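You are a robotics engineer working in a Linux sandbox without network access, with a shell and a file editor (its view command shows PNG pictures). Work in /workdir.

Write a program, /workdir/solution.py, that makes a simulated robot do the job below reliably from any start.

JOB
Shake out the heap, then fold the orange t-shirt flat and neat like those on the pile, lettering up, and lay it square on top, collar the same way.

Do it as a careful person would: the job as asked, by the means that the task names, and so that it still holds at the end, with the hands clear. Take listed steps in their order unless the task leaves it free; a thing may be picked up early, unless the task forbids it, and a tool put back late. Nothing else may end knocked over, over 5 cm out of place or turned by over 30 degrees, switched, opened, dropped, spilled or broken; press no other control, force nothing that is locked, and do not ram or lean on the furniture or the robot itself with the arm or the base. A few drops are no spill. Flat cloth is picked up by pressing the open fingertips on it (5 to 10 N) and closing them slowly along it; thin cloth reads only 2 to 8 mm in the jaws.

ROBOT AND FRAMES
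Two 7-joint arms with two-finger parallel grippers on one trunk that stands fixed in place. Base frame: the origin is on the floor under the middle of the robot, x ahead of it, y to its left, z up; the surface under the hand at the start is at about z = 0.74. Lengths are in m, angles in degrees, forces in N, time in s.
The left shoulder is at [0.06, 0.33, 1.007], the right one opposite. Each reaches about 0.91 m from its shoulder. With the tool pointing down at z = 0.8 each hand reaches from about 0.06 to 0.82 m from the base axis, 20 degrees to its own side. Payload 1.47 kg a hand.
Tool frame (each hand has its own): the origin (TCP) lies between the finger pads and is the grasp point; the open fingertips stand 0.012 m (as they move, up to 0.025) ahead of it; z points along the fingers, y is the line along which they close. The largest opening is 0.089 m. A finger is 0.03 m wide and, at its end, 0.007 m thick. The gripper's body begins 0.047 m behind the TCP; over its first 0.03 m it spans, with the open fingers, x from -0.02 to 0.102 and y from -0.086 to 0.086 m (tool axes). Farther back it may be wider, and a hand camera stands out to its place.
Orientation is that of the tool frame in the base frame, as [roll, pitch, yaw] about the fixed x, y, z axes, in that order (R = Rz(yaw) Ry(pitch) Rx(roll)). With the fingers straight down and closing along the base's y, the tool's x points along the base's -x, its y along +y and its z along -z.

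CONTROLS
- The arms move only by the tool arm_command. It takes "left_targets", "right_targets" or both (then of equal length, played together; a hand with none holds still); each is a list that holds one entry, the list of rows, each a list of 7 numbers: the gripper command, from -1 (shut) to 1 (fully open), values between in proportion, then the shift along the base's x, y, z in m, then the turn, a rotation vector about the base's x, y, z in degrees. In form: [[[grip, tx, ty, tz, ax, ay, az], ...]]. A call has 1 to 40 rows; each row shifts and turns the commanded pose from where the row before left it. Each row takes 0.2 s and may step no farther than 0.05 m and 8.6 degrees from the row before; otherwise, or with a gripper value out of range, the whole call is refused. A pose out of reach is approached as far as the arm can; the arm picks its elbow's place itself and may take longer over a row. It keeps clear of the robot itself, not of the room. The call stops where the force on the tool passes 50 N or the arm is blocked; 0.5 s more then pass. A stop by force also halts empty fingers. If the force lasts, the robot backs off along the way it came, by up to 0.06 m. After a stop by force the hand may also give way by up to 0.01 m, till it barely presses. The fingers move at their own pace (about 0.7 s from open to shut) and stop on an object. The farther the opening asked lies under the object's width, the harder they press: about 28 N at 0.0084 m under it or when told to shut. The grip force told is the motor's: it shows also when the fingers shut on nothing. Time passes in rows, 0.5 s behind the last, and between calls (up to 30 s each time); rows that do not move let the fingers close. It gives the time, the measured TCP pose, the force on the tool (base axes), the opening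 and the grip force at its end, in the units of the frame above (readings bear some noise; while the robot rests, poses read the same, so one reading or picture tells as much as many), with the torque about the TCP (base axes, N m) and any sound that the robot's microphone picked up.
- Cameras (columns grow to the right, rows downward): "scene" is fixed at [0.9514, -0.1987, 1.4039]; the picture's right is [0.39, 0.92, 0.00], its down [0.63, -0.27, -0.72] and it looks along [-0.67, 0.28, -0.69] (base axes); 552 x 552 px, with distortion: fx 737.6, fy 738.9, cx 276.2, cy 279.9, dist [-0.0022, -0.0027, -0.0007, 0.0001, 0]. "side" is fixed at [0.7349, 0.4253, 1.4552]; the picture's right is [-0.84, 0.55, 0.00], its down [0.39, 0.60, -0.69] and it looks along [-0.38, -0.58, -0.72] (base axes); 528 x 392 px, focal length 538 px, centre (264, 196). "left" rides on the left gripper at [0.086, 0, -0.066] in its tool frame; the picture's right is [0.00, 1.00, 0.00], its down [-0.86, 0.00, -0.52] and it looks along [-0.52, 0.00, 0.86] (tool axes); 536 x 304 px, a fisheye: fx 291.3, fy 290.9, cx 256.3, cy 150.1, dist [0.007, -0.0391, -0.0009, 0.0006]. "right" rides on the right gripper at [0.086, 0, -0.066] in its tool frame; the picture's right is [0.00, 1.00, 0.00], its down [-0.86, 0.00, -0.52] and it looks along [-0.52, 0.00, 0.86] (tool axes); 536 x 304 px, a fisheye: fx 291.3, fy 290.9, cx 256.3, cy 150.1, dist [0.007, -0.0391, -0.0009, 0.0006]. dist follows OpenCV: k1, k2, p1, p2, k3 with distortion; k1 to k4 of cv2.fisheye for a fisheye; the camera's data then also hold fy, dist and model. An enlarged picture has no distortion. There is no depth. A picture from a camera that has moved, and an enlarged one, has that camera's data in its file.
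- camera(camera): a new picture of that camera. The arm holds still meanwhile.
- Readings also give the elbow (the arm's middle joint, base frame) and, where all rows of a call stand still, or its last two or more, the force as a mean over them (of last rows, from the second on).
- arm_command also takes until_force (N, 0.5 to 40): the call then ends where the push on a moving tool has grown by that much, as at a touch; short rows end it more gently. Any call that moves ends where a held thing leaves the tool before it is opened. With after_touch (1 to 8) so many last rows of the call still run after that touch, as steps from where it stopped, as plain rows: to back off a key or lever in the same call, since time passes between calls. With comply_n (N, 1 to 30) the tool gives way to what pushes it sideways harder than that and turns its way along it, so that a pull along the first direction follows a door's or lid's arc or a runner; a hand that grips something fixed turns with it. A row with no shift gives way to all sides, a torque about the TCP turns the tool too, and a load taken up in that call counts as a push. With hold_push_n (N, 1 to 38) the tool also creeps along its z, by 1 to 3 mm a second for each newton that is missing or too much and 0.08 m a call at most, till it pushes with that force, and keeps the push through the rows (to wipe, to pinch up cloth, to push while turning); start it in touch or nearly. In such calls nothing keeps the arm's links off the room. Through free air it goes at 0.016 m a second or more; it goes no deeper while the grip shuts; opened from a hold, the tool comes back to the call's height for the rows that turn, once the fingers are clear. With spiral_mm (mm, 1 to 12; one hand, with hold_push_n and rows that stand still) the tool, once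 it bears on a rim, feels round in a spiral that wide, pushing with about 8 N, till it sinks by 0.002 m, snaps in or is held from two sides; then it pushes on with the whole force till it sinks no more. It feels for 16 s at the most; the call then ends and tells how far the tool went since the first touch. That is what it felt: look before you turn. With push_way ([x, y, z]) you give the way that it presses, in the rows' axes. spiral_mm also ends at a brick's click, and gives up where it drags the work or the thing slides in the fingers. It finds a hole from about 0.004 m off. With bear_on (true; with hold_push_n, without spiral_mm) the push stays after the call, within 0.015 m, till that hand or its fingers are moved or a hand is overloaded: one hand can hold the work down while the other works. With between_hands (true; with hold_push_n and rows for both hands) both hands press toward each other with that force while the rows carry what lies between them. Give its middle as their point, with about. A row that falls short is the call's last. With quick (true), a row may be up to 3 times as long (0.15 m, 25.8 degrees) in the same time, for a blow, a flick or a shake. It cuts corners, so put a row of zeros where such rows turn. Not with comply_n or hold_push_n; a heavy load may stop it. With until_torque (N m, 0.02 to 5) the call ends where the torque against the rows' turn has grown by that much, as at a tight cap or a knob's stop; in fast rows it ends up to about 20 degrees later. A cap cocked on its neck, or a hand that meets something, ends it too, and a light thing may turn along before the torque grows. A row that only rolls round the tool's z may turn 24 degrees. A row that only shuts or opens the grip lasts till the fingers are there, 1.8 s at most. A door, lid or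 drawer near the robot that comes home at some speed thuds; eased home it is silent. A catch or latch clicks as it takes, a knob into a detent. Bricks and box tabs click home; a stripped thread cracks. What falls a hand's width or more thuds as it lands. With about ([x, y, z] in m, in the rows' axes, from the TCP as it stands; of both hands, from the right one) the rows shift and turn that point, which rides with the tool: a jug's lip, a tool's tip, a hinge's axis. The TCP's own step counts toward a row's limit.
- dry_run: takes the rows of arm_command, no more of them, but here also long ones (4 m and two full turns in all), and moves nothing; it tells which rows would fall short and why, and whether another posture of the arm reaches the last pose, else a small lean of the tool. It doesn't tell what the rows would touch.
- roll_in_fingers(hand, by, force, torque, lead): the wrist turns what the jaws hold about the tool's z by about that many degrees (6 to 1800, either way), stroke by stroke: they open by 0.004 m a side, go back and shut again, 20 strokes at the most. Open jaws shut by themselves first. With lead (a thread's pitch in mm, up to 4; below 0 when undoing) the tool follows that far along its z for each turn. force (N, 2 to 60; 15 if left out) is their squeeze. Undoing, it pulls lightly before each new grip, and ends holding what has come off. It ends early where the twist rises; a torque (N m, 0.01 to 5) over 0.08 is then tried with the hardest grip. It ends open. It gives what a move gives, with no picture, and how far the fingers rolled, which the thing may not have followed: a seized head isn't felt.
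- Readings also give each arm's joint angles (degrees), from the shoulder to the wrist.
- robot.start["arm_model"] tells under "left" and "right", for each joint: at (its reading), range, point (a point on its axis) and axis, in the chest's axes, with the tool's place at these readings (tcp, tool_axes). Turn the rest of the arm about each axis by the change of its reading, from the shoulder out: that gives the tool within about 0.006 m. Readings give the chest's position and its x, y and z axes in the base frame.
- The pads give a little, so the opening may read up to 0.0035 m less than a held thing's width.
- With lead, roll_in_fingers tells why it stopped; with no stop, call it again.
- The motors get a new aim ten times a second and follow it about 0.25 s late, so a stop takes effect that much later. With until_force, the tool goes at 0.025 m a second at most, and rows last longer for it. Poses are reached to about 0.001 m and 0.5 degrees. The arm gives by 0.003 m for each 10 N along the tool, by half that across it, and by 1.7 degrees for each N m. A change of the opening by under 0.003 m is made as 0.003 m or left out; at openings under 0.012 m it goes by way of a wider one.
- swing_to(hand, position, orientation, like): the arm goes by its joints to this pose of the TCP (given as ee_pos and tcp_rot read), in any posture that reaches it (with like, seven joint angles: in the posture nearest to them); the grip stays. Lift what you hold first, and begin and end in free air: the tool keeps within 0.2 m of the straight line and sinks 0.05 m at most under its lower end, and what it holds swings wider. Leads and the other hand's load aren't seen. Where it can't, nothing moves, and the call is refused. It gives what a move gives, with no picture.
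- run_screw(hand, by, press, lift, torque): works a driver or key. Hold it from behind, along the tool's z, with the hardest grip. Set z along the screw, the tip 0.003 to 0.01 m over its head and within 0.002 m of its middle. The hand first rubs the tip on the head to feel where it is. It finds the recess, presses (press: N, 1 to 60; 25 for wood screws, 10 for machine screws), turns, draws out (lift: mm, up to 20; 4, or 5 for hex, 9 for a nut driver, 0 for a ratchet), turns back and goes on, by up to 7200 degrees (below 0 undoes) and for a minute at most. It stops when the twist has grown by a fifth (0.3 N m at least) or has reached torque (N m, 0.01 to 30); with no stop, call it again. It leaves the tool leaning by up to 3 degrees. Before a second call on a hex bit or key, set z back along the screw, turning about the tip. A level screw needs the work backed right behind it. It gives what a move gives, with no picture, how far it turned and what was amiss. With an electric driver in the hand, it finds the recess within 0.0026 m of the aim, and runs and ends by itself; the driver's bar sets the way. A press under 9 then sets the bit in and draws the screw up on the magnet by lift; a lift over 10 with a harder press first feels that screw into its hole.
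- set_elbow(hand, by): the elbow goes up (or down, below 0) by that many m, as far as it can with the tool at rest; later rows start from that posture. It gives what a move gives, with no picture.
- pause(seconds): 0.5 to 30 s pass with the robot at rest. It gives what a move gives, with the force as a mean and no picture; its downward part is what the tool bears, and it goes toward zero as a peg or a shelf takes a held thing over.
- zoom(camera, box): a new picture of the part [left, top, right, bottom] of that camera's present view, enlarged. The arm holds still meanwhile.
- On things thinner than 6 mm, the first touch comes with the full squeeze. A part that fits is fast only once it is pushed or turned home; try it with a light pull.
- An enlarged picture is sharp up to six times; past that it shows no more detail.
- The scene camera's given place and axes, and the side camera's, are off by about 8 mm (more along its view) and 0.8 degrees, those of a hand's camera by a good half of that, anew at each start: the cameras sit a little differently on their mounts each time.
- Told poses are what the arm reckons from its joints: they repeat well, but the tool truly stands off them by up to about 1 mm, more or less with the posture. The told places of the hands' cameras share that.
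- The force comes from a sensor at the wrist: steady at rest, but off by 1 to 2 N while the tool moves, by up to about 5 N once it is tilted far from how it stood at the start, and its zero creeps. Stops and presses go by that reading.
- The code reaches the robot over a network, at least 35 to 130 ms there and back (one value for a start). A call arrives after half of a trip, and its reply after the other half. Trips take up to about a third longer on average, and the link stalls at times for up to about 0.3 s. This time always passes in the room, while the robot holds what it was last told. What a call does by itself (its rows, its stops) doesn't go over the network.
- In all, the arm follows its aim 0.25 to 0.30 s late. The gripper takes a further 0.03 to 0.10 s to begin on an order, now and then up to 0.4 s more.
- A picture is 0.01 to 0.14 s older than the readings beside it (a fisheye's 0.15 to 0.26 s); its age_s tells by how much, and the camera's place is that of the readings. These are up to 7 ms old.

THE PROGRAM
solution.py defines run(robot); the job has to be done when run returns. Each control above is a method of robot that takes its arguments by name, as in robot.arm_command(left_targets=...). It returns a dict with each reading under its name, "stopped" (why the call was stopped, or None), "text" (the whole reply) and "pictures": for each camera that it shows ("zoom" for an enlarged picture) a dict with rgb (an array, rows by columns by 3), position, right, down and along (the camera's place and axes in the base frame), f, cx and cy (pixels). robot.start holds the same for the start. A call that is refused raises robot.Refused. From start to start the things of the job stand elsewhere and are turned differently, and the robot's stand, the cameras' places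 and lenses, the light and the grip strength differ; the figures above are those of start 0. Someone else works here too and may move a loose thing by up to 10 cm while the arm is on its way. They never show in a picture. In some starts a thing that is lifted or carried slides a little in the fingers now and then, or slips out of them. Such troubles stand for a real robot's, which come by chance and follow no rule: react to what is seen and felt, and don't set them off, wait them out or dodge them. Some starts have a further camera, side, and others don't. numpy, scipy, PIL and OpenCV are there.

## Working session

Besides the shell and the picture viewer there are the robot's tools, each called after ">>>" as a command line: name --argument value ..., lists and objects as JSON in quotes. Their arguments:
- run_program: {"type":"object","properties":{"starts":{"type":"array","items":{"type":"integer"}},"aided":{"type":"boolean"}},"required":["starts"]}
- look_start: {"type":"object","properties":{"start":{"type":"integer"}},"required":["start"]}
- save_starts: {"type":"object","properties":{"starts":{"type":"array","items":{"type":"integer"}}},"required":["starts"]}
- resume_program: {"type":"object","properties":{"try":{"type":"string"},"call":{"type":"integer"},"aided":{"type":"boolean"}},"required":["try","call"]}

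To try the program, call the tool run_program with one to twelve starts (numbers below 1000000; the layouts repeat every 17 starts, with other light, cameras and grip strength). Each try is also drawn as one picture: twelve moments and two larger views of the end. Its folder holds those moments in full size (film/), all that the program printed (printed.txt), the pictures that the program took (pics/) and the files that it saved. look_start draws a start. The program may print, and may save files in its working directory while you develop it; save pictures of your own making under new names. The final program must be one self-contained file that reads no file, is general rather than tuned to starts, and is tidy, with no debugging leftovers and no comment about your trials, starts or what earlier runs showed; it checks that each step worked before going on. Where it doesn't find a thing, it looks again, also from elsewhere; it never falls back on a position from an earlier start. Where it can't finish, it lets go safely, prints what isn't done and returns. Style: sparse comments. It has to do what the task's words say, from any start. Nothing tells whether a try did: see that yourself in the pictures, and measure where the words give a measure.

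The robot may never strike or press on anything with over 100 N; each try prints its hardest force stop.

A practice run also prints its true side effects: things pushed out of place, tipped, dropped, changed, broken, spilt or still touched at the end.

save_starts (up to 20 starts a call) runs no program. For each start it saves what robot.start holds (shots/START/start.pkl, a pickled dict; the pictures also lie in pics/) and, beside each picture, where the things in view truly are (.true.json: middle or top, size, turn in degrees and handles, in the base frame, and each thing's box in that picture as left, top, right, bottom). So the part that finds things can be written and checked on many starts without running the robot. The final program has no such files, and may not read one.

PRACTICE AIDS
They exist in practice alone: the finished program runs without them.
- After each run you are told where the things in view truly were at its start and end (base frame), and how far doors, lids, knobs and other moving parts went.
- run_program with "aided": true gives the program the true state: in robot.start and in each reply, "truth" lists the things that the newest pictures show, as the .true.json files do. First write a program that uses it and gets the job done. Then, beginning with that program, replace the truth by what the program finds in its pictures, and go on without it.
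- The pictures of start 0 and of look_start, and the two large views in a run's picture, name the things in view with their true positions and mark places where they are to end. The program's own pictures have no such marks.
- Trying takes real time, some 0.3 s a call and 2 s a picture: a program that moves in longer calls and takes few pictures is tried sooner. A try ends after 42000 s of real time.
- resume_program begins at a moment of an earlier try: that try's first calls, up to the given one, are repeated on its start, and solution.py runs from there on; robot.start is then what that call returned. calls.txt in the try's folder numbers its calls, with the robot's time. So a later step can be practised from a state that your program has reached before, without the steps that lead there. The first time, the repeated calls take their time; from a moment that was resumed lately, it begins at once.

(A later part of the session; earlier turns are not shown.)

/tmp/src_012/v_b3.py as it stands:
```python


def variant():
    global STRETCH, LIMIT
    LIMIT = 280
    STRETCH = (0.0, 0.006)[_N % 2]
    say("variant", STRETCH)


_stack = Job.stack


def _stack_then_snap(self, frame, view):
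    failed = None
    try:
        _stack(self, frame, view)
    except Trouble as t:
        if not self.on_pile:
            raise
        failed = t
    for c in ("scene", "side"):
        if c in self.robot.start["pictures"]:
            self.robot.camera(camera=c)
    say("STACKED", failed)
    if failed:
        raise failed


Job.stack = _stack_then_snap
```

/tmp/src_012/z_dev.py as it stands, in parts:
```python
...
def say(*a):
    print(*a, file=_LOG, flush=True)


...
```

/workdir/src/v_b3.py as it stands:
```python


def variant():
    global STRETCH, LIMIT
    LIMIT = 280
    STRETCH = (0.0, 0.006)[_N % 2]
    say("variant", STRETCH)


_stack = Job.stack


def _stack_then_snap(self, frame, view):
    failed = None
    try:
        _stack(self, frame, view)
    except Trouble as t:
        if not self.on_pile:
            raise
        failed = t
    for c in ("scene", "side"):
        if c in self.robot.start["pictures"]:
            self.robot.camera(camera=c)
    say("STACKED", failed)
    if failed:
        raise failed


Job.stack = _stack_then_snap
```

```bash
cd /workdir; cat src/b_eyes.py
```

```text
ORIGIN, CELL, SHAPE = np.array([0.15, -0.45]), 0.002, (450, 600)
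GRID = ORIGIN + CELL * np.stack(np.indices(SHAPE), -1)
PILE_TOP = TABLE + 0.04
FOLDED = np.array([0.215, 0.244])

# The flat shirt: u across from its middle, v up from its hem.
HEM, SLEEVE, SHOULDER, NECK = np.array([[0.175, 0], [0.268, 0.345], [0.148, 0.435], [0.055, 0.48]])
HALF = np.array([HEM, [0.172, 0.29], [0.2, 0.258], SLEEVE, SHOULDER, NECK, [0.03, 0.467]])
OUTLINE = np.vstack([HALF, HALF[::-1] * [-1, 1]])
LETTERING = np.array([0, 0.338])
WIDTH = 0.2
ENDS, STRIP = np.array([[0.03, 0.43], [0.202, 0.188]])


def project(pic, points):
    d = np.asarray(points, float) - pic["position"]
    x, y, z = d @ pic["right"], d @ pic["down"], d @ pic["along"]
    if pic.get("model") == "fisheye":
        r = np.hypot(x, y) + 1e-12
        t = np.arctan2(r, z)
        scale, behind = t * np.polyval([*pic["dist"][::-1], 1], t * t) / r, t > 1.2
    else:
        scale, behind = 1 / np.maximum(z, 1e-3), z < 1e-3
    uv = np.stack([pic["f"] * x * scale + pic["cx"], pic.get("fy", pic["f"]) * y * scale + pic["cy"]], -1)
    return np.where(behind[..., None], -1e4, uv)


def lookup(pic, image, points):
    uv = project(pic, points).astype(np.float32)
    return cv2.remap(image, uv[..., 0], uv[..., 1], cv2.INTER_LINEAR)


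def past_fingers(pic):
    """255 where a hand's camera sees past its own open fingers."""
    right, down, along = (np.asarray(pic[k]) for k in ("right", "down", "along"))
    axes = np.array([-0.856 * down - 0.517 * along, right, -0.517 * down + 0.856 * along])
    tcp = pic["position"] - np.array([0.086, 0, -0.066]) @ axes
    image = np.full(pic["rgb"].shape[:2], 255, np.uint8)
    for s in (1, -1):
        box = [[x, s * y, z] for x in (-0.019, 0.018) for z, outer in ((0.016, 0.055), (-0.025, 0.065)) for y in (0.04, outer)]
        cv2.fillConvexPoly(image, cv2.convexHull(project(pic, tcp + np.array(box) @ axes).astype(np.int32)), 0)
    return image


def from_above(pic, z):
    """The picture on the grid at height z, and where it shows anything."""
    points = np.dstack([GRID, np.full(SHAPE, z)])
    both = lookup(pic, np.dstack([pic["rgb"], past_fingers(pic)]), points)
    return both[..., :3], both[..., 3] > 250


def orangeness(rgb):
    f = cv2.GaussianBlur(rgb.astype(np.float32), (0, 0), 0.7) + 6
    return np.log(f[..., 0] / f[..., 2])


def cloth_and_ink(rgb, seen):
    """Orange cloth with its holes filled, and the purple print on it."""
    orange = orangeness(rgb)
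    table = np.percentile(orange[seen], 25)
    cloth = ndimage.binary_opening(ndimage.binary_fill_holes((orange > table + 0.48) & seen), iterations=2)
    inner = ndimage.binary_erosion(cloth, iterations=4)
    if not inner.any():
        return cloth, inner
    blue = rgb[..., 2]
    ink = inner & (orange < np.median(orange[inner]) - 0.28) & (blue < 0.75 * np.median(blue[seen & ~cloth]))
    return cloth, ink


def largest(mask):
    labels, n = ndimage.label(mask)
    return labels == 1 + np.argmax(np.bincount(labels.ravel())[1:]) if n else mask


def sample(image, points):
    cells = np.rint((np.asarray(points) - ORIGIN) / CELL).astype(int)
    within = np.clip(cells, 0, np.array(SHAPE) - 1)
    return image[within[..., 0], within[..., 1]] * (cells == within).all(-1)


def painted(polygon):
    image = np.zeros(SHAPE, np.uint8)
    return cv2.fillPoly(image, [((polygon - ORIGIN) / CELL * 8)[:, ::-1].astype(np.int32)], 1, shift=3) > 0


def rectangle(width, length):
    return np.array([[1, -1], [1, 1], [-1, 1], [-1, -1]]) * [width / 2, length / 2]


def densely(polygon):
    return np.vstack([np.linspace(a, b, int(norm(b - a) / 0.004) + 1, endpoint=False) for a, b in zip(polygon, np.roll(polygon, -1, 0))])


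class Frame:
    """A garment's place: v runs toward its collar, u to the right of that."""

    def __init__(self, origin, angle):
        self.origin, self.angle = np.asarray(origin, float), angle
        self.axes = np.array([heading(angle - 90), heading(angle)])

    def world(self, uv):
        return self.origin + np.asarray(uv) @ self.axes

    def local(self, xy):
        return (xy - self.origin) @ self.axes.T


def match(layers, angles):
    """The frame in which the polygons of (image, polygon) layers cover the most of their images, and how much in m²."""
    cell, size, best = 3 * CELL, 121, (-np.inf, None)
    images = [cv2.resize(image.astype(np.float32), None, fx=1 / 3, fy=1 / 3, interpolation=cv2.INTER_AREA) for image, _ in layers]
    middle = (layers[0][1].max(0) + layers[0][1].min(0)) / 2
    for angle in angles:
        frame, score = Frame([0, 0], angle), 0
        for image, (_, polygon) in zip(images, layers):
            corners = (frame.world(polygon - middle) / cell + size // 2)[:, ::-1]
            kernel = cv2.fillPoly(np.zeros((size, size), np.float32), [(corners * 8).astype(np.int32)], 1, shift=3)
            score = score + cv2.filter2D(image, -1, kernel, borderType=cv2.BORDER_CONSTANT)
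        if score.max() * cell ** 2 > best[0]:
            place = ORIGIN + CELL + cell * np.array(np.unravel_index(score.argmax(), score.shape))
            best = score.max() * cell ** 2, Frame(place - frame.world(middle), angle)
    return best[1], best[0]


def table_edge(rgb, seen, outward, span, reach):
    """The first long straight edge met going outward from the middle, as its distance at the middle of the span and its slope."""
    along, out = np.meshgrid(np.arange(*span, 0.008), np.arange(*reach, CELL), indexing="ij")
    shade, slopes = np.log(cv2.GaussianBlur(rgb, (0, 0), 1) + 8.0), np.arange(-0.14, 0.15, 0.01)
    contrast = []
    for slope in slopes:
        points = (out + slope * (along - along.mean()))[..., None] * outward + along[..., None] * abs(outward[::-1])
        colours, shown = np.stack([sample(shade[..., c], points) for c in range(3)], -1), sample(seen, points)
        steps = np.ma.array(abs(colours[:, 4:] - colours[:, :-4]).sum(-1), mask=~(shown[:, 4:] & shown[:, :-4]))
        contrast.append(np.where(steps.count(0) > len(steps) / 4, np.ma.median(steps, 0).filled(0), 0))
    contrast = np.array(contrast)
    strong = np.flatnonzero(contrast.max(0) > 0.25)
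    if not len(strong):
        return reach[1], 0.0
    near = contrast[:, strong[0]:strong[0] + 7]
    i, j = np.unravel_index(near.argmax(), near.shape)
    return out[0, strong[0] + j + 2], slopes[i]


class Table:
    """The table's near and right edges, and how far each cell lies inside them."""

    def __init__(self, pic):
        rgb, seen = from_above(pic, TABLE)
        near, a = table_edge(rgb, seen, np.array([-1, 0]), (-0.2, 0.2), (-0.38, -0.19))
        right, b = table_edge(rgb, seen, np.array([0, -1]), (0.36, 0.8), (0.16, 0.37))
        self.near, self.right = -near, -right
        self.inset = np.minimum(GRID[..., 0] + near + a * GRID[..., 1], GRID[..., 1] + right + b * (GRID[..., 0] - 0.58))


class Pile:
    """The top shirt of the pile, as a rectangle with its collar ahead; other marks cloth that isn't part of it."""

    def __init__(self, pic, table, other):
        rgb, seen = from_above(pic, PILE_TOP - 0.008)
        seen &= table.inset > 0
        cloth, ink = cloth_and_ink(rgb, seen)
        cloth &= ~other
        signed = (2.0 * cloth - 1) * seen
        frame, score = match([(2 * signed, rectangle(0.205, 0.225)), (-signed, rectangle(0.235, 0.255))], range(-90, 90, 5))
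        own = largest(cloth & painted(frame.world(rectangle(0.24, 0.26))))
        require(score > 0.04 and (ink & own).sum() > 30, "the pile isn't in view")
        (x, y), size, angle = cv2.minAreaRect(GRID[own].astype(np.float32))
        away = [x, y] - GRID[ink & own].mean(0)
        turns = max(range(4), key=lambda k: heading(angle + 90 * k) @ away)
        self.frame = Frame([x, y], wrap(angle + 90 * turns))
        self.width, self.length = size[1 - turns % 2], size[turns % 2]
        self.whole = seen[ndimage.binary_dilation(own, iterations=4)].all()
        self.corners = self.frame.world(rectangle(self.width + 0.016, self.length + 0.016))

    def hides(self, pic):
        """The cells of the table that lie under or behind the pile in this picture."""
        eye = np.asarray(pic["position"])
        behind = eye[:2] + (self.corners - eye[:2]) * (eye[2] - TABLE) / (eye[2] - PILE_TOP)
        return painted(cv2.convexHull(np.vstack([self.corners, behind]).astype(np.float32))[:, 0])

    def stands(self, pic):
        rgb, seen = from_above(pic, PILE_TOP - 0.008)
        own = painted(self.frame.world(rectangle(0.18, 0.2))) & seen
        return cloth_and_ink(rgb, seen)[0][own].sum() >= 0.92 * own.sum()

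    def faults(self, pic, table):
        """How far a shirt on the pile juts out, its collar is off the middle, its print off its place and turned, as shares of what may be."""
        rgb, seen = from_above(pic, PILE_TOP + 0.012)
        cloth, ink = cloth_and_ink(rgb, seen & (table.inset > -0.02))
        uv = self.frame.local(GRID[largest(cloth)])
        letters = self.frame.local(GRID[ink])
        letters = letters[(abs(letters) < [0.13, 0.075]).all(1)]
        require(len(letters) > 120, "the print doesn't show on the pile")
        jut = (np.percentile(abs(uv), 99.9, axis=0) - FOLDED / 2).max()
        middle = np.percentile(letters, [1.5, 98.5], axis=0).mean(0)
        turn = wrap(bearing(np.linalg.eigh(np.cov(letters.T))[1][:, 1]), 180)
        collar = middle + 0.13 * heading(turn + 90)
        return np.array([jut / 0.014, abs(collar[0]) / 0.018, abs(middle[1] + 0.022) / 0.019, abs(turn) / 6])


class View:
    """The shirt on the table, seen from above."""

    def __init__(self, pic, table, pile, within=True):
        rgb, seen = from_above(pic, TABLE + 0.004)
        self.clear = seen & (table.inset > -0.035) & ~pile.hides(pic)
        self.seen = self.clear & (table.inset > 0.002)
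        cloth, ink = cloth_and_ink(rgb, self.seen)
        self.overhanging = cloth_and_ink(rgb, self.clear)[0]
        self.cloth = largest(cloth & within)
        self.ink, self.points = ink & self.cloth, GRID[self.cloth]
        self.area = len(self.points) * CELL ** 2

    def inside(self, point, inset):
        """The place a little way inside the outline near a point, and the outward bearing there."""
        far = norm(self.points - point)
        outward = unit(point - self.points[far < max(0.045, far.min() + 0.02)].mean(0))
        return point - inset * outward, bearing(outward)

    def rim_near(self, point):
        rim = GRID[self.cloth & ~ndimage.binary_erosion(self.cloth | ~self.seen)]
        return rim[np.argmin(norm(rim - point))]

    def end(self, start, way, overhang=False):
        """Where the cloth ends along a ray from a point on it."""
        line = start + np.arange(0, 0.6, 0.001)[:, None] * unit(way)
        return line[np.argmin(sample(self.overhanging if overhang else self.cloth, line))]

    def place(self, outline, angles=range(0, 360, 6)):
        """The frame in which an outline best fits the cloth, and the share of the two that coincides."""
        layers = [((2.0 * self.cloth - 1) * self.seen, outline), (3.0 * self.ink, rectangle(0.16, 0.09) + LETTERING)]
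        frame = match(layers, angles)[0]
        frame = match(layers, frame.angle + np.arange(-3, 3.1, 1.5))[0]
        shape = painted(frame.world(outline)) & self.seen
        return frame, (shape & self.cloth).sum() / max((shape | self.cloth).sum(), 1)

    def lettering(self, frame):
        """The least and greatest u and v of the print in a frame, or None where it doesn't show."""
        uv = frame.local(GRID[self.ink])
        uv = uv[(abs(uv - LETTERING) < [0.115, 0.075]).all(1)]
        return np.percentile(uv, [1.5, 98.5], axis=0) if len(uv) > 120 else None

    def sleeve(self, frame, side):
        """How much of a sleeve's place is covered."""
        shape = painted(frame.world(HALF[1:5] * [side, 1])) & self.seen
        return self.cloth[shape].mean() if shape.any() else 0.0


class Flat:
    """The shirt lying across the table with its print up and its collar to the right, each side either open or folded under."""

    def __init__(self, view):
        outlines = [np.clip(OUTLINE, [low, 0], [high, 1]) for low in (-1, -WIDTH / 2) for high in (1, WIDTH / 2)]
        fits = [view.place(outline, range(-105, -74, 6)) for outline in outlines]
        self.view, (self.frame, overlap) = view, max(fits, key=lambda fit: fit[1])
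        self.letters = view.lettering(self.frame)
        require(overlap > 0.75 and self.letters is not None, "the shirt doesn't lie flat with its print up")
        self.open = {side: view.sleeve(self.frame, side) > 0.5 for side in (1, -1)}
        self.collar = self.find_collar()

    def edge(self, side):
        """One side's edge as a line u(v); an open side's ends below its sleeve."""
        v = np.arange(0.05, 0.22 if self.open[side] else 0.41, 0.01)
        u = np.array([self.frame.local(self.view.end(self.frame.world([0, k]), side * self.frame.axes[0]))[0] for k in v])
        line = np.poly1d(np.polyfit(v, u, 1))
        require(np.percentile(abs(u - line(v)), 90) < 0.011, "an edge isn't straight")
        return line

    def find_collar(self):
        """The u of the collar's middle, told by the notch in the top edge or else by the print."""
        u, up = np.arange(-0.14, 0.141, 0.004), self.frame.axes[1]
        ends = np.array([self.view.end(self.frame.world([k, 0.36]), up, overhang=True) for k in u])
        v = self.frame.local(ends)[:, 1]
        shown = sample(self.view.clear, ends + 0.003 * up) & (v > 0.41)
        fits = [(0.004, self.letters[:, 0].mean())]
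        for middle in fits[0][1] + np.arange(-0.035, 0.036, 0.001):
            use = shown & (abs(u - middle) < 0.092)
            if use.sum() > 20:
                gap = (v - np.interp(abs(u - middle), *HALF[:3:-1].T))[use]
                fits.append((np.std(gap - np.polyval(np.polyfit(u[use], gap, 1), u[use])), middle))
        return min(fits)[1]

    def first_fold(self, side):
        """The line to lift the shirt by for a side's fold, as u at the hem and the shoulder; a folded side keeps its fold."""
        edge = self.edge(side)(ENDS)
        return np.array([edge[0] - side * 0.074, self.collar + side * 0.09]) if self.open[side] else edge - side * 0.013

    def second_fold(self, side):
        """The same for an open side, going by the other side's fold, if that one is true."""
        require(self.open[side] and not self.open[-side], "the first fold didn't hold")
        hem, top = self.edge(-side)(ENDS)
        line = np.array([hem + side * 0.196, (self.collar + top) / 2 + side * 0.1435])
        true = abs(side * (self.collar - top) - 0.083) < 0.018 and abs(line[0] - self.first_fold(side)[0]) < 0.028
        require(true, "the first fold is out of place")
        return line

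    def ends(self, fold):
        """Where a fold's line meets the hem and the shoulder."""
        a, b = self.frame.world(np.c_[fold, ENDS])
        ends = np.array([self.view.end((a + b) / 2, a - b), self.view.end((a + b) / 2, b - a)])
        require(abs(norm(ends[0] - ends[1]) - 0.456) < 0.035 and abs(fold[0] - fold[1]) < 0.05, "the shirt isn't smooth")
        return ends

    def middle(self):
        """The frame at the middle of the strip, if both sides are folded true."""
        require(not any(self.open.values()), "a sleeve sticks out")
        right, left = self.edge(1), self.edge(-1)
        require(abs((right + left)(0.43) / 2 - self.collar) < 0.015, "the collar isn't in the middle")
        require((abs((right - left)(ENDS) - STRIP) < 0.02).all(), "the strip's width is off")
        a, b = self.frame.world([[(right + left)(v) / 2, v] for v in (0, 0.48)])
        frame = Frame(a, bearing(b - a))
        u, v = frame.local(self.view.points).T
        require(abs(np.ptp(np.percentile(v, [0.5, 99.7])) - 0.465) < 0.028, "the strip's length is off")
        require(np.percentile(abs(u), 99.8) < WIDTH / 2 + 0.022, "something sticks out")
        return Frame(frame.world([0, self.letters[:, 1].mean() - 0.107]), frame.angle)


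def camera_offset(pic, tcp, axes):
    """How far a hand camera misplaces things below it, told by where it sees the other hand's open fingertips."""
    ahead, misses = unit(axes[:2, 2]), []
    across = np.array([-ahead[1], ahead[0]])
    a, b = np.meshgrid(np.arange(-0.03, 0.03, 0.0005), np.arange(-0.03, 0.03, 0.0005), indexing="ij")
    for side in (1, -1):
        tip = tcp + axes @ [-0.015, side * (OPEN / 2 + 0.0035), 0.012]
        shifts = a[..., None] * ahead + b[..., None] * across
        red = lookup(pic, pic["rgb"], tip + np.dstack([shifts, 0 * a]))[..., 0]
        dark = largest(red < (np.percentile(red, 3) + np.median(red[-20:])) / 2)
        end = dark & (a > a[dark].max(initial=-1) - 0.003)
        if not end.any() or a[end].max() > 0.025 or np.ptp(b[end]) > 0.02:
            return None
        misses.append(a[end].max() * ahead + b[end].mean() * across)
    return np.mean(misses, 0) if norm(misses[0] - misses[1]) < 0.008 else None


class Doubled:
    """The shirt as it lies doubled along a line between two far points of its outline, after being laid down by them."""

    def __init__(self, view, middle):
        bins, self.middle, self.miss = np.arange(-0.21, 0.215, 0.01), middle, np.inf
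        shown = self.profile(view.points[:, 1] - middle[1], middle[0] - view.points[:, 0], bins)
        ends = [HALF[2], SLEEVE, (SLEEVE + SHOULDER) / 2, SHOULDER, (SHOULDER + NECK) / 2, NECK]
        for held in [(HEM * [-1, 1], end) for end in ends] + [(SLEEVE * [-1, 1], SLEEVE)]:
            for turn in (90, -90):
                line = Frame((held[0] + held[1]) / 2, bearing(held[1] - held[0]) + turn)
                along, out = line.local(densely(OUTLINE)).T
                for shift in np.arange(-0.04, 0.041, 0.01):
                    gap = shown - self.profile(along + shift, abs(out), bins)
                    for slope in (-0.12, -0.06, 0, 0.06, 0.12):
                        lag = np.clip(np.median(gap - slope * bins), -0.07, 0.03)
                        miss = np.minimum(abs(gap - slope * bins - lag), 0.04).mean() + 0.03 * abs(shift) + 0.01 * abs(slope)
                        if miss < self.miss:
                            self.miss, self.held, self.line, self.fit = miss, held, line, (shift, slope, lag)
        self.smooth = self.fit[2] > -0.057

    @staticmethod
    def profile(along, out, bins):
        near = abs(along[:, None] - bins) < 0.006
        return np.where(near, out[:, None], 0).max(0, initial=0)

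    def flap(self, uv):
        return np.sign(self.line.local(uv)[1])

    def world(self, uv, flap=None):
        """Where a point of the shirt lies, or would lie if the given flap went on flat."""
        (along, out), (shift, slope, lag) = self.line.local(uv), self.fit
        out *= flap or self.flap(uv)
        return self.middle + [-out - lag - slope * (along + shift), along + shift - slope * out]

    def exposed(self, uv):
        along, out = self.line.local(densely(OUTLINE)).T
        own = self.line.local(uv)
        return abs(own[1]) > self.profile(along, -self.flap(uv) * out, own[0] + np.array([-0.015, 0, 0.015])).max() + 0.02
```

```bash
cd /workdir; head -c 29000 src/c_job.py
```

```text
TIPS = 0.026
PINCH = 0.046
GRIP = 0.052
BOW = {"left": 33, "right": 51}
LAST_REDO, LAST_STEP = 660, 900
LOOK = pose([0.44, 0.0, 1.35], 0, (29, 0), OPEN)
PARK = pose([0.64, -0.30, 1.12], 0, width=OPEN)
MARK = pose([0.52, -0.15, 0.87], -90, (0, 40), OPEN)
HANG = {"left": np.array([0.66, 0.0]), "right": np.array([0.64, 0.06])}
TRAIL = {"left": np.array([0.40, 0.22]), "right": np.array([0.50, -0.24])}
WATCH = {"left": pose([0.55, 0.24, 1.17], 118, 18 * heading(-62), OPEN), "right": pose([0.56, -0.16, 1.17], -122, 18 * heading(58), OPEN)}


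def possible(check, *arguments):
    try:
        return check(*arguments)
    except Trouble:
        return None


def shaken(top, size=0.08):
    low = {h: s - [0, 0, size, 0, 0, 0, 0] for h, s in top.items()}
    return [top, low, low, top, top, low, low, top, top]


def bowed(leg, chain):
    """The leg with both hands leaning forward about the line of their fingertips, as far as the right one's reach needs."""
    tips = {h: leg[h][:3] + TIPS * rotation(leg[h])[:, 2] for h in HANDS}
    for angle in range(0, BOW["right"] + 1, 3):
        axes = {h: turned(min(angle, BOW[h]) * unit(tips["right"] - tips["left"])) @ rotation(leg[h]) for h in HANDS}
        poses = {h: pose_of(tips[h] - TIPS * axes[h][:, 2], axes[h], leg[h][5]) for h in HANDS}
        if norm((chain.leaned(poses["right"]) - poses["right"])[3:5]) < 2.5:
            break
    return {**leg, **poses}


class Hold:
    """Both hands on the cloth, placed by the middle between their fingertips and the bearing square to their line."""

    def __init__(self, spots, yaws):
        line = spots["left"] - spots["right"]
        self.middle, self.span, self.ahead = spots["right"] + line / 2, norm(line), wrap(bearing(line) - 90)
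        self.yaws, self.splay = {h: yaws[h] - self.ahead for h in HANDS}, dict.fromkeys(HANDS, 0)

    def leg(self, middle, height, ahead=0.0, lean=0.0, **more):
        for h in HANDS:
            outward = heading(ahead + 90 * SIDE[h])
            place = [*middle + outward * self.span / 2, TABLE + height + 0.0002 * self.splay[h]]
            s = pose(place, ahead + self.yaws[h], lean * heading(ahead) - self.splay[h] * outward)
            s[:3] -= TIPS * rotation(s)[:, 2]
            more[h] = s
        return more

    def carry(self, first, middle, height, ahead=0.0):
        """Lift to a first height, then go to a place, turning on the way."""
        shares = np.linspace(0, 1, int(abs(ahead - self.ahead) / 30) + 2)
        return [self.leg(self.middle + k * (middle - self.middle), first + k * (height - first), self.ahead + k * (ahead - self.ahead), step=0.09) for k in shares]

    def lay(self, end, way, depth, drag, ahead=0.0, base=0.0, tuck=0.0, rest=3):
        """Let cloth that hangs by depth touch down and trail behind the hands as they travel to the end."""
        back, travel = -way * heading(ahead), depth + drag
        tuck = min(tuck, max(0, 230 * (end[0] - 0.41)))
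        return [self.leg(end + back * far, base + height, ahead, -way * tuck * share, **more) for far, height, share, more in (
            (travel, depth + 0.025, 0.5, {"step": 0.09}), (travel, depth + 0.025, 0.5, {"rows": rest}), (travel - 0.025, depth - 0.005, 0.5, {}),
            (0.06, 0.037, 1, {"step": 0.065}), (0, 0.014, 1, {"step": 0.035}))]


class Job:
    def __init__(self, robot):
        self.robot, self.arms = robot, Arms(robot)
        self.offset, self.folds, self.tries, self.setbacks = np.zeros(2), 0, 0, 0
        self.done = self.on_pile = False
        self.pile = self.table = None

    def picture(self):
        pic = self.robot.zoom(camera="left", box=[106, 0, 406, 300])["pictures"]["zoom"]
        return {**pic, "position": np.asarray(pic["position"]) - [*self.offset, 0]}

    def begin(self):
        """Bring the right elbow away from the rack, check the camera, and find the table's edges and the pile."""
        arms = self.arms
        if arms.joints("right")[1] < 22:
            arms.move({"right": pose([0.58, -0.12, arms.pos("right")[2]], 160), "left": pose([0.45, 0.22, 1.15], -130)}, guard=False)
            s = pose([0.58, -0.18, 1.1], 0)
            arms.swing("right", s, arms.chain["right"].solve(np.array([85.0, 50, -85, 85, 55, 85, 0]), s))
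            arms.resync()
        for aside in ([0, 0], [0.14, -0.02], [-0.1, -0.02]):
            arms.move({"left": LOOK, "right": MARK + [*aside, 0, 0, 0, 0, 0]})
            offset = camera_offset(self.picture(), arms.pos("right"), arms.rot("right"))
            if offset is not None:
                self.offset = offset
                break
        arms.move({"right": PARK})
        self.table = Table(self.picture())
        self.find_pile()

    def look_at(self, y):
        if self.arms.pos("right")[1] > 0.15:
            self.arms.move({"right": PARK + [0, 0.25, 0, 0, 0, 0, 0]})
        self.arms.move({"left": LOOK + [0, y, 0, 0, 0, 0, 0], "right": PARK})
        for h in HANDS:
            self.arms.settle(h)
        return self.picture()

    def find_pile(self, shirt=np.zeros(SHAPE, bool)):
        for y in ([self.pile.frame.origin[1]] if self.pile else []) + [0.36, 0.55, 0.15]:
            pile = possible(Pile, self.look_at(y), self.table, shirt)
            if pile and not pile.whole:
                pile = possible(Pile, self.look_at(pile.frame.origin[1]), self.table, shirt)
            if pile:
                break
        require(pile, "the pile wasn't found")
        self.pile = pile
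        self.centre = self.table.right + min((pile.corners[:, 1].min() - self.table.right) / 2, 0.275)
        self.free = (self.table.inset > 0.02) & (ndimage.distance_transform_edt(~painted(pile.corners)) * CELL > 0.025)

    def survey(self, places=(0, 0.3, -0.12)):
        for y in places:
            pic = self.look_at(y)
            if not self.pile.stands(self.robot.camera(camera="left")["pictures"]["left"]):
                self.find_pile()
            view = View(pic, self.table, self.pile)
            if view.area > 0.008:
                break
        return view

    def tip(self, view, way):
        """The outermost place in a direction where the cloth can be pinched, and its outward bearing."""
        points = GRID[view.cloth & self.free]
        require(len(points) > 50, "no cloth in view")
        return view.inside(points[np.argmax(points @ way)], 0.02)

    def stance(self, h, spot, yaw, lift, opening, tilt=0.0):
        """The pose with both fingertips at a height over a spot; it tilts about their line as far as the reach needs."""
        out = spot - self.arms.chain[h].shoulder[:2]
        way = heading(yaw) * np.sign(heading(yaw) @ out or 1)
        tilt = np.radians(min(np.arange(tilt, 46), key=lambda t: max(norm(out - 0.27 * np.sin(np.radians(t)) * way), 0.69)))
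        ahead = 0.0265 - 1.6 * opening ** 2
        place = spot - way * (ahead * np.sin(tilt) - 0.012 * np.cos(tilt) * min(1, tilt / 0.2))
        return pose([*place, TABLE + ahead * np.cos(tilt) + 0.012 * np.sin(tilt) + lift], yaw, np.degrees(tilt) * way, opening)

    def within_reach(self, h, spot, yaw):
        """A yaw near the wanted one from which the hand can tilt toward a far spot."""
        out = spot - self.arms.chain[h].shoulder[:2]
        off = wrap(yaw - bearing(out), 180)
        return yaw - off + np.clip(off, -40, 40) if norm(out) > 0.69 else yaw

    def pinch(self, spots, yaws, then=(), tilts=None, aside=None, opening=PINCH, height=0.005, press=7, closing=4):
        """Press the open fingertips on the cloth and close them along it."""
        arms = self.arms
        above, down = ({h: self.stance(h, spots[h], yaws[h], height + lift, opening, tilts[h] if tilts else 0.0) for h in spots} for lift in (0.085, 0))
        legs = [{**above, **(aside or {})}, {**down, "step": 0.045}]
        arms.mind_elbows([*legs, *then], shortcut=True)
        arms.move(*legs, guard=False)
        arms.move({**{h: arms.here(h) for h in spots}, "rows": 2}, {**{h: arms.here(h, width=SHUT) for h in spots}, "rows": closing, "ramp": True}, hold_push_n=press)
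        if any(arms.width(h) > 0.018 for h in spots):
            arms.move({h: arms.here(h, width=SHUT) for h in spots}, hold_push_n=press)
        arms.holding |= {h for h in spots if arms.width(h) > 0.0015}
        require(arms.holding >= set(spots), "a pinch missed the cloth")

    def hold_for(self, points):
        """The left hand at the hem and the right at the shoulder, closing across their line with their cameras outward."""
        spots, ahead = dict(zip(HANDS, points)), wrap(bearing(points[0] - points[1]) - 90)
        yaws = {h: self.within_reach(h, spots[h], np.clip(ahead + 90 * SIDE[h], -125, 125)) for h in HANDS}
        return spots, yaws, Hold(spots, yaws)

    def let_go(self, onward=np.zeros(2), hands=HANDS):
        """Open and leave onward, so that the pinched ridge falls flat in that direction."""
        arms = self.arms
        arms.holding -= set(hands)
        arms.move(*[{**{h: arms.here(h, [*far * onward, up], width) for h in hands}, "rows": 2}
                    for far, up, width in ((0, 0, 0.028), (0.035, 0.022, 0.032), (0.04, 0.11, 0.05))], guard=False)

    def hang_length(self, h):
        """How far the shirt hangs below a hand, as the other hand's camera sees it."""
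        pic, top = self.robot.camera(camera=OTHER[h])["pictures"][OTHER[h]], self.arms.pos(h)
        across = heading(bearing(top[:2] - pic["position"][:2]) + 90)
        depth, aside = np.meshgrid(np.arange(0, 0.64, CELL), np.arange(-0.16, 0.16, CELL), indexing="ij")
        cloth = orangeness(lookup(pic, pic["rgb"], top + np.dstack([aside[..., None] * across, -depth]))) > 0.65
        return float(np.clip(depth[largest(ndimage.binary_opening(cloth, iterations=2))].max(initial=0), 0.3, 0.6))

    def take_lowest(self, h):
        """Shake the shirt by one hand, trail its lowest point on the table, and pinch that with the other."""
        arms, other = self.arms, OTHER[h]

        def held(place, height, **more):
            return {h: pose([*place, TABLE + height], 90 * SIDE[h]), **more}

        hang = held(HANG[h], 0.64)
        arms.move({h: arms.here(h, [0, 0, 0.12])}, {**hang, other: WATCH[other], "step": 0.1}, *shaken(hang), {**hang, "rows": 2})
        length, way = self.hang_length(h), unit(HANG[h] - TRAIL[h])
        height = np.clip(length - 0.29, 0.11, 0.29)
        arms.move(held(HANG[h], length, step=0.1), held(HANG[h] - 0.13 * way, length - 0.08, step=0.08), held(TRAIL[h], height, step=0.08))
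        pic = self.robot.camera(camera=other)["pictures"][other]
        spot, outward = self.tip(View(pic, self.table, self.pile, (GRID - TRAIL[h]) @ way > 0.08), way)
        away = TRAIL[h] - way * np.clip(0.24 - norm(spot - TRAIL[h]), 0, 0.05)
        require(norm(spot - away) > 0.19, "the shirt's lowest point lies under the hand")
        yaw = bearing(way) + np.clip(wrap(outward - bearing(way)), -40, 40)
        self.pinch({other: spot}, {other: self.within_reach(other, spot, yaw)}, aside=held(away, max(0.1, height - norm(away - TRAIL[h]))), height=0.007)
        return length

    def pick_up(self, view, way=None, h=None):
        """Pinch the shirt by its tip in a direction, else by its outermost one, or by its middle if it lies on the pile."""
        points, height = GRID[view.cloth & self.free], 0.012
        if len(points) > 600:
            middle = view.points.mean(0)
            way = way or bearing(points[np.argmax(norm(points - middle))] - middle) + 100 * self.setbacks
            spot, yaw = self.tip(view, heading(way))
        else:
            require(self.on_pile, "the shirt isn't in view")
            spot, yaw, height = self.pile.frame.world([0.06, 0.06]), 90, PILE_TOP - TABLE + 0.018
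        h = h or ("right" if spot[1] < 0.12 else "left")
        aside = {OTHER[h]: WATCH["left"] if h == "right" else PARK}
        self.pinch({h: spot}, {h: self.within_reach(h, spot, wrap(yaw, 180))}, aside=aside, opening=0.056, height=height)

    def untangle(self):
        """Pass the shirt from hand to hand by its lowest point until the two hold it stretched from corner to corner."""
        arms, place = self.arms, np.array([0.6, 0.0])
        h = min(arms.holding)
        for turn in range(6):
            length = self.take_lowest(h)
            if length > (0.54 if turn < 3 else 0.5):
                hold = Hold({g: arms.pos(g)[:2] for g in HANDS}, {g: arms.at[g][5] for g in HANDS})
                hold.yaws, hold.span = {g: 90 * SIDE[g] for g in HANDS}, length - 0.18
                arms.move({g: arms.here(g, [0, 0, 0.08]) for g in HANDS}, hold.leg(place, 0.45, step=0.09))
                hold.span = 0.62
                arms.move(hold.leg(place, 0.45), until_force=3.0)
                hold.span = norm(arms.pos("left") - arms.pos("right")) - 0.012
                if hold.span > 0.49:
                    return hold
                hold.span -= 0.1
                arms.move(hold.leg(place, 0.45))
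            arms.holding.discard(h)
            arms.move({h: arms.here(h, width=OPEN), "rows": 2}, {h: arms.here(h, [0, 0.03 * SIDE[h], 0.06])}, guard=False)
            h = OTHER[h]
        raise Trouble("the shirt stays tangled")

    def lay_doubled(self, hold):
        """Lay the stretched shirt down, doubled as it hangs, and spread it by one side.

        If that can't be done with the hem in the left hand, take it up again: by a hem corner with the left, or a sleeve with the right.
        """
        end = np.array([0.74, max(self.centre, self.table.right + hold.span / 2)])
        legs = shaken(hold.leg(np.array([0.55, end[1]]), 0.45)) + hold.lay(end, 1, 0.33, 0.08)[:-1]
        hold.span -= 0.06
        self.arms.move(*legs, hold.leg(end, 0.05, step=0.04))
        self.let_go()
        view = self.survey()
        doubled = Doubled(view, end)

        def find(uv):
            place = doubled.world(uv)
            if min(norm(uv - p) for p in doubled.held) < 0.06:
                near = GRID[view.cloth & self.free & (abs(GRID[..., 0] - end[0]) < 0.045)]
                return view.inside(near[np.argmax(near[:, 1] * np.sign(place[1] - end[1]))], 0.02)[0] if len(near) else None
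            if doubled.exposed(uv):
                return view.inside(view.rim_near(place), 0.022)[0]

        if doubled.miss > 0.015:
            return self.pick_up(view, 180, "left")
        for side in (-1, 1):
            corners = HEM * [side, 1], SHOULDER * [side, 1]
            points, flap = [find(uv) for uv in corners], doubled.flap(corners[side < 0])
            if doubled.smooth and self.handy(points):
                printed = (norm(GRID[view.ink] - doubled.world(LETTERING)) < 0.08).sum() > 60
                return self.spread(points, doubled.world(np.array([0, 0.3]), flap), printed == (doubled.flap(LETTERING) == flap))
        h, corner = ("left", HEM) if doubled.exposed(HEM) else ("right", SLEEVE * [-1, 1])
        self.pick_up(view, bearing(doubled.world(corner) - end), h)

    def handy(self, points):
        """Whether the left hand can take the first of two points and the right the second."""
        return all(p is not None and sample(self.free, p) for p in points) and abs(bearing(points[0] - points[1]) - 90) < 70

    def spread(self, points, body, face_up):
        """Hang the shirt by the hem and shoulder of one side, shake it, and lay it flat across the table with its print up."""
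        spots, yaws, hold = self.hold_for(points)
        beyond = (body - hold.middle) @ heading(hold.ahead) > 0
        way = -1 if beyond == face_up else 1
        place, end = (np.array([x, self.centre + 0.01]) for x in (0.55, 0.71 if way > 0 else 0.38))
        lift = hold.leg(hold.middle, 0.08, hold.ahead)
        hold.span = 0.385
        rise = [lift, *hold.carry(0.2, place, 0.48)[1:]]
        self.pinch(spots, yaws, rise + hold.lay(end, way, 0.41, 0.08, tuck=14))
        self.arms.move(*rise)
        hold.span = 0.46
        self.arms.move(hold.leg(place, 0.48), until_force=2.5)
        hold.span = norm(self.arms.pos("left") - self.arms.pos("right")) - 0.015
        self.arms.move(*shaken(hold.leg(place, 0.5)), *hold.lay(end, way, 0.41, 0.08, tuck=14))
        self.let_go(way * heading(0))

    def clear_side(self, view):
        """For a shirt that lies roughly open, what it takes to spread it again by its clearer side."""
        frame, overlap = view.place(OUTLINE)
        options = []
        for side in (1, -1):
            corners = frame.world([HEM * [side, 1], SHOULDER * [side, 1]])
            near = view.points[norm(view.points - corners[0]) < 0.08]
            if len(near):
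                found = [near[np.argmax(near @ unit(corners[0] - frame.world([side * 0.1, 0.075])))], view.rim_near(corners[1])]
                points = [view.inside(found[0], 0.028)[0], view.inside(found[1], 0.02)[0]]
                if self.handy(points):
                    options.append((norm(found - corners).sum() + 0.06 * (1 - view.sleeve(frame, side)), points))
        miss, points = min(options, key=lambda option: option[0], default=(1, None))
        require(overlap > 0.7 and miss < 0.11, "neither side is clear")
        return points, frame.world([0, 0.24]), view.lettering(frame) is not None

    def fold_grips(self, flat, side, second):
        """The places to pinch at the hem and shoulder for a side's fold, and how far their middle is from the shirt's."""
        ends = flat.ends(flat.second_fold(side) if second else flat.first_fold(side))
        up, insets = unit(ends[1] - ends[0]), np.arange(0.024, 0.06, 0.004)[:, None]
        lines = [line[sample(self.free, line)] for line in (ends[0] + insets * up, ends[1] - insets * up)]
        require(all(map(len, lines)), "the shirt lies over an edge")
        points = [line[0] for line in lines]
        return points, (points[0] + points[1] - ends[0] - ends[1]) / 2

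    def fold_side(self, points, aside, way, second):
        """Lift the shirt along a fold line and lay it down again so that the side and sleeve end up beneath.

        For the first fold the whole shirt hangs, which also opens its other side; for the second it stays on the table.
        """
        spots, yaws, hold = self.hold_for(points)
        ahead = hold.ahead * second
        legs = [hold.leg(hold.middle - way * 0.015 * heading(hold.ahead), 0.04, hold.ahead)]
        if second:
            legs += hold.lay(hold.middle, way, 0.16, 0.015, ahead, tuck=22)
        else:
            legs += hold.lay(np.array([0.545 + 0.105 * way, self.centre + aside[1]]), way, 0.365, 0.06, tuck=22)
        self.pinch(spots, yaws, legs)
        self.arms.move(*legs)
        self.let_go(way * heading(ahead))
        self.folds = 1 + second

    def stack(self, frame, view):
        """Lift the strip by its middle, so that it hangs folded in half, and lay it on the pile.

        The hands pinch well inside its edges and through all layers, which keeps the sides from swinging open.
        """
        self.find_pile(ndimage.binary_dilation(view.cloth, iterations=3))
        pile, chain = self.pile.frame, self.arms.chain["right"]
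        spots, yaws = {h: frame.world([-SIDE[h] * GRIP, 0]) for h in HANDS}, dict.fromkeys(HANDS, frame.angle + 90)
        hold = Hold(spots, yaws)
        hold.splay["right"] = 30
        spots["right"] = spots["right"] + 0.01 * frame.axes[0]
        drag = np.clip(0.875 - norm(pile.world([GRIP, 0.12]) - chain.shoulder[:2]), -0.006, 0.035)
        for opening in (0.065, 0.088):
            ridge = opening / 2 - 0.007
            legs = hold.carry(0.26, pile.world([0.03, 0.06]), 0.29, pile.angle)
            legs += hold.lay(pile.world([0, ridge - 0.116]), -1, 0.24 - ridge, drag, pile.angle, PILE_TOP - TABLE + 0.008, rest=6)
            legs = [bowed(leg, chain) for leg in legs]
            if self.arms.holding:
                self.let_go()
            self.pinch(spots, yaws, tilts=hold.splay, opening=opening, height=0.007, press=10, closing=8)
            if min(map(self.arms.width, HANDS)) > 0.0055:
                break
        self.on_pile = True
        self.arms.move(*legs)
        self.let_go(-1.4 * pile.axes[1])
        worst = self.pile.faults(self.look_at(pile.origin[1]), self.table).max()
        require(worst < (1 if self.arms.last["clock"] < 450 else 1.25), "the shirt doesn't lie neat and square on the pile")
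        require(self.survey([0]).area < 0.004, "there is still cloth beside the pile")

    def fold_on(self, view, folds):
        """Make the next fold, if the shirt lies fit for one."""
        flat = possible(Flat, view) if view.area > 0.085 else None
        if not flat:
            return False
        frame = possible(flat.middle) if folds == 2 else None
        if frame:
            self.stack(frame, view)
            self.done = True
            return True
        for second in [True] * (folds == 1) + [False] * (self.tries < 5):
            for side in sorted((1, -1), key=lambda side: not flat.open[side]):
                grips = possible(self.fold_grips, flat, side, second) if flat.open[side] or folds == 2 else None
                if grips:
                    self.fold_side(*grips, np.sign(side * flat.frame.axes[0, 0]), second)
                    return True
        return False

    def advance(self):
        """Take the next step that the shirt's state calls for."""
        folds, self.folds = self.folds, 0
        if not self.pile:
            return self.begin()
        if not self.arms.holding:
            view = self.survey()
            self.tries += 1
            if self.fold_on(view, folds):
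                return
            clear = possible(self.clear_side, view) if view.area > 0.1 and self.tries < 4 else None
            if clear:
                return self.spread(*clear)
            self.pick_up(view)
        self.tries = 0
        hold = self.untangle()
        self.on_pile = False
        self.lay_doubled(hold)

    def recover(self):
        """After trouble, keep at most one hand on the cloth, and only if the shirt is off the table already."""
        arms = self.arms
        arms.last = self.robot.pause(seconds=0.8)
        arms.resync()
        self.setbacks += 1
        keep = [h for h in HANDS if h in arms.holding and arms.width(h) > 0.0015 and arms.pos(h)[2] > TABLE + 0.12][:self.setbacks % 3 > 0]
        if arms.holding or any(arms.pos(h)[2] < TABLE + 0.12 for h in HANDS):
            self.let_go(hands=[h for h in HANDS if h not in keep])

    def put_down(self):
        """Lower whatever is still held to the table and let go."""
        arms = self.arms
        arms.last = self.robot.pause(seconds=0.8)
        arms.resync()
        if arms.holding:
            possible(arms.move, {h: pose([*arms.pos(h)[:2], TABLE + 0.09], arms.at[h][5]) for h in arms.holding})
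        self.let_go()


def run(robot):
    job, complaint = Job(robot), None
    while not job.done and job.setbacks < 30 and job.arms.last["clock"] < (LAST_REDO if job.on_pile else LAST_STEP):
        try:
            if complaint:
                job.recover()
            complaint = None
            job.advance()
        except (Trouble, robot.Refused) as trouble:
            complaint = str(trouble)
    if job.done:
        print("The shirt lies folded on the pile.")
        return
    with contextlib.suppress(Trouble, robot.Refused):
        job.put_down()
    print(f"Not done: the shirt is not neatly folded on the pile ({complaint or 'time is up'}).")
```

```bash
cd /workdir; tail -c +29001 src/c_job.py
```

```text
(no output)
```

```bash
cd /workdir; python - <<'E'
s=open('src/v_b3.py').read()
s=s.replace('''    global STRETCH, LIMIT
    LIMIT = 280
    STRETCH = (0.0, 0.006)[_N % 2]
    say("variant", STRETCH)
''','''    global LIMIT
    LIMIT = 300
''')
open('src/v_b3.py','w').write(s)
E
cat src/v_b3.py; dev/build.sh z_dev.py y_mock.py; time dev/mocks.sh 2>&1 | tail -30; dev/build.sh z_dev.py v_b3.py; python -m py_compile solution.py; rm -rf /tmp/src_015; cp -r src /tmp/src_015; cat dev/packets.py
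```

```text
def variant():
    global LIMIT
    LIMIT = 300


_stack = Job.stack


def _stack_then_snap(self, frame, view):
    failed = None
    try:
        _stack(self, frame, view)
    except Trouble as t:
        if not self.on_pile:
            raise
        failed = t
    for c in ("scene", "side"):
        if c in self.robot.start["pictures"]:
            self.robot.camera(camera=c)
    say("STACKED", failed)
    if failed:
        raise failed


Job.stack = _stack_then_snap
== 0 5 swings [92 t=155.9] zoom left [] cpu 10.879356145858765
[63 t=107.9] arm_command 6 {} 
    ! ELBOW row 4 [-0.07 -0.13  1.22] [-0.07 -0.08  1.11] [ 127.   72. -107.  152.   67.   82.   64.]
== 1 5 swings [92 t=156.1] zoom left [] cpu 12.865957260131836
== 2 2 swings [83 t=138.2] zoom left [] cpu 11.753768920898438
== 3 3 swings [71 t=113.3] zoom left [] cpu 9.692474842071533
== 4 6 swings [93 t=158.6] zoom left [] cpu 11.855273246765137
== 5 4 swings [91 t=154.6] zoom left [] cpu 10.289132356643677
== 6 5 swings [82 t=142.7] zoom left [] cpu 11.248430252075195
== 7 3 swings [71 t=113.3] zoom left [] cpu 9.214545011520386
== 8 6 swings [93 t=158.2] zoom left [] cpu 12.733986854553223
[79 t=137.4] arm_command 3 {} 
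    ! left row 0 fast joint [ -9. -19.  -6.  24.   8.  -9.  -8.]
== 9 4 swings [91 t=153.6] zoom left [] cpu 10.925951957702637
== 10 1 swings [82 t=137.5] zoom left [] cpu 10.70918321609497
== 11 3 swings [71 t=113.9] zoom left [] cpu 10.172087907791138
== 12 4 swings [87 t=153.0] zoom left [] cpu 9.72940969467163
== 13 4 swings [87 t=152.6] zoom left [] cpu 11.077218532562256
== 14 6 swings [83 t=143.6] zoom left [] cpu 10.977265357971191
== 15 3 swings [71 t=113.7] zoom left [] cpu 8.988787651062012
== 16 5 swings [92 t=156.3] zoom left [] cpu 13.514888525009155
"""packets.py RUN COLS starts... : packets on the pile in the true pile's frame"""
import sys; sys.path.insert(0,'/workdir/dev')
from stages import *
import json,glob
PILES={0:(0.516,0.367,-92),1:(0.512,0.411,-84),2:(0.517,0.414,-107),3:(0.522,0.354,-85),4:(0.494,0.378,-68),5:(0.504,0.374,-71),6:(0.451,0.353,-116),7:(0.437,0.335,-89),8:(0.39,0.35,-93),9:(0.419,0.319,-105),10:(0.53,0.368,-96),11:(0.435,0.34,-78),12:(0.456,0.394,-95),13:(0.473,0.382,-88),14:(0.428,0.335,-94),15:(0.449,0.393,-82),16:(0.464,0.328,-98)}
def frame_of(n):
    if int(n)%17 not in PILES:
        for f in glob.glob(f'/workdir/shots/{int(n)%17}/**/*.true.json',recursive=True): print(open(f).read())
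    x,y,a=PILES[int(n)%17]
    return Frame([x,y],a+90)
def local_view(pic,fr,z,res=0.001,half=0.17):
    V,U=np.meshgrid(np.arange(half,-half,-res),np.arange(-half,half,res),indexing='ij')
    im=lookup(pic,pic['rgb'],np.dstack([fr.world(np.dstack([U,V])),U*0+z])).copy()
    return im,lambda uv:(int(round((uv[0]+half)/res)),int(round((half-uv[1])/res)))
if __name__=='__main__':
    ims=[]
    for n in sys.argv[3:]:
        calls,dump,pics,log=load(sys.argv[1],n); fr=frame_of(n)
        for m in re.finditer(r'\[(\d+) t=[^\n]*zoom[^\n]*\n(?:[^\[][^\n]*\n)*?  = faults ([^\n]*)',log):
            k,p,t=next(x for x in pics if x[0]==int(m[1]))
            im,to=local_view(p,fr,0.795,0.0008)
            cv2.rectangle(im,to(-FOLDED/2),to(FOLDED/2),(0,255,0),1)
            for u in t or []:
                if u['name']=='orange t-shirt':
                    for i,c in enumerate(u['own_corners']+[u['neck']]): cv2.circle(im,to(fr.local(np.array(c[:2]))),3,[(255,0,0),(0,255,0),(0,0,255),(255,255,255),(255,0,255)][i],1)
                    C=fr.local(np.array(u['corners'])[:,:2]); cv2.polylines(im,[np.array([to(c) for c in C])],True,(0,255,255),1)
                    print(n,'corners',np.round(C*1000).astype(int).tolist(),'neck',np.round(fr.local(np.array(u['neck'][:2]))*1000),'top',u['top_z'],'centre',np.round(fr.local(np.array(u['centre'][:2]))*1000),u['centre'][2],u['lies_open'])
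            cv2.putText(im,f's{n} c{k} {m[2]}',(3,14),0,0.45,(255,255,0),1); ims.append(im)
    show(ims,int(sys.argv[2]))
real	1m52.768s
user	3m12.515s
sys	0m3.195s
```

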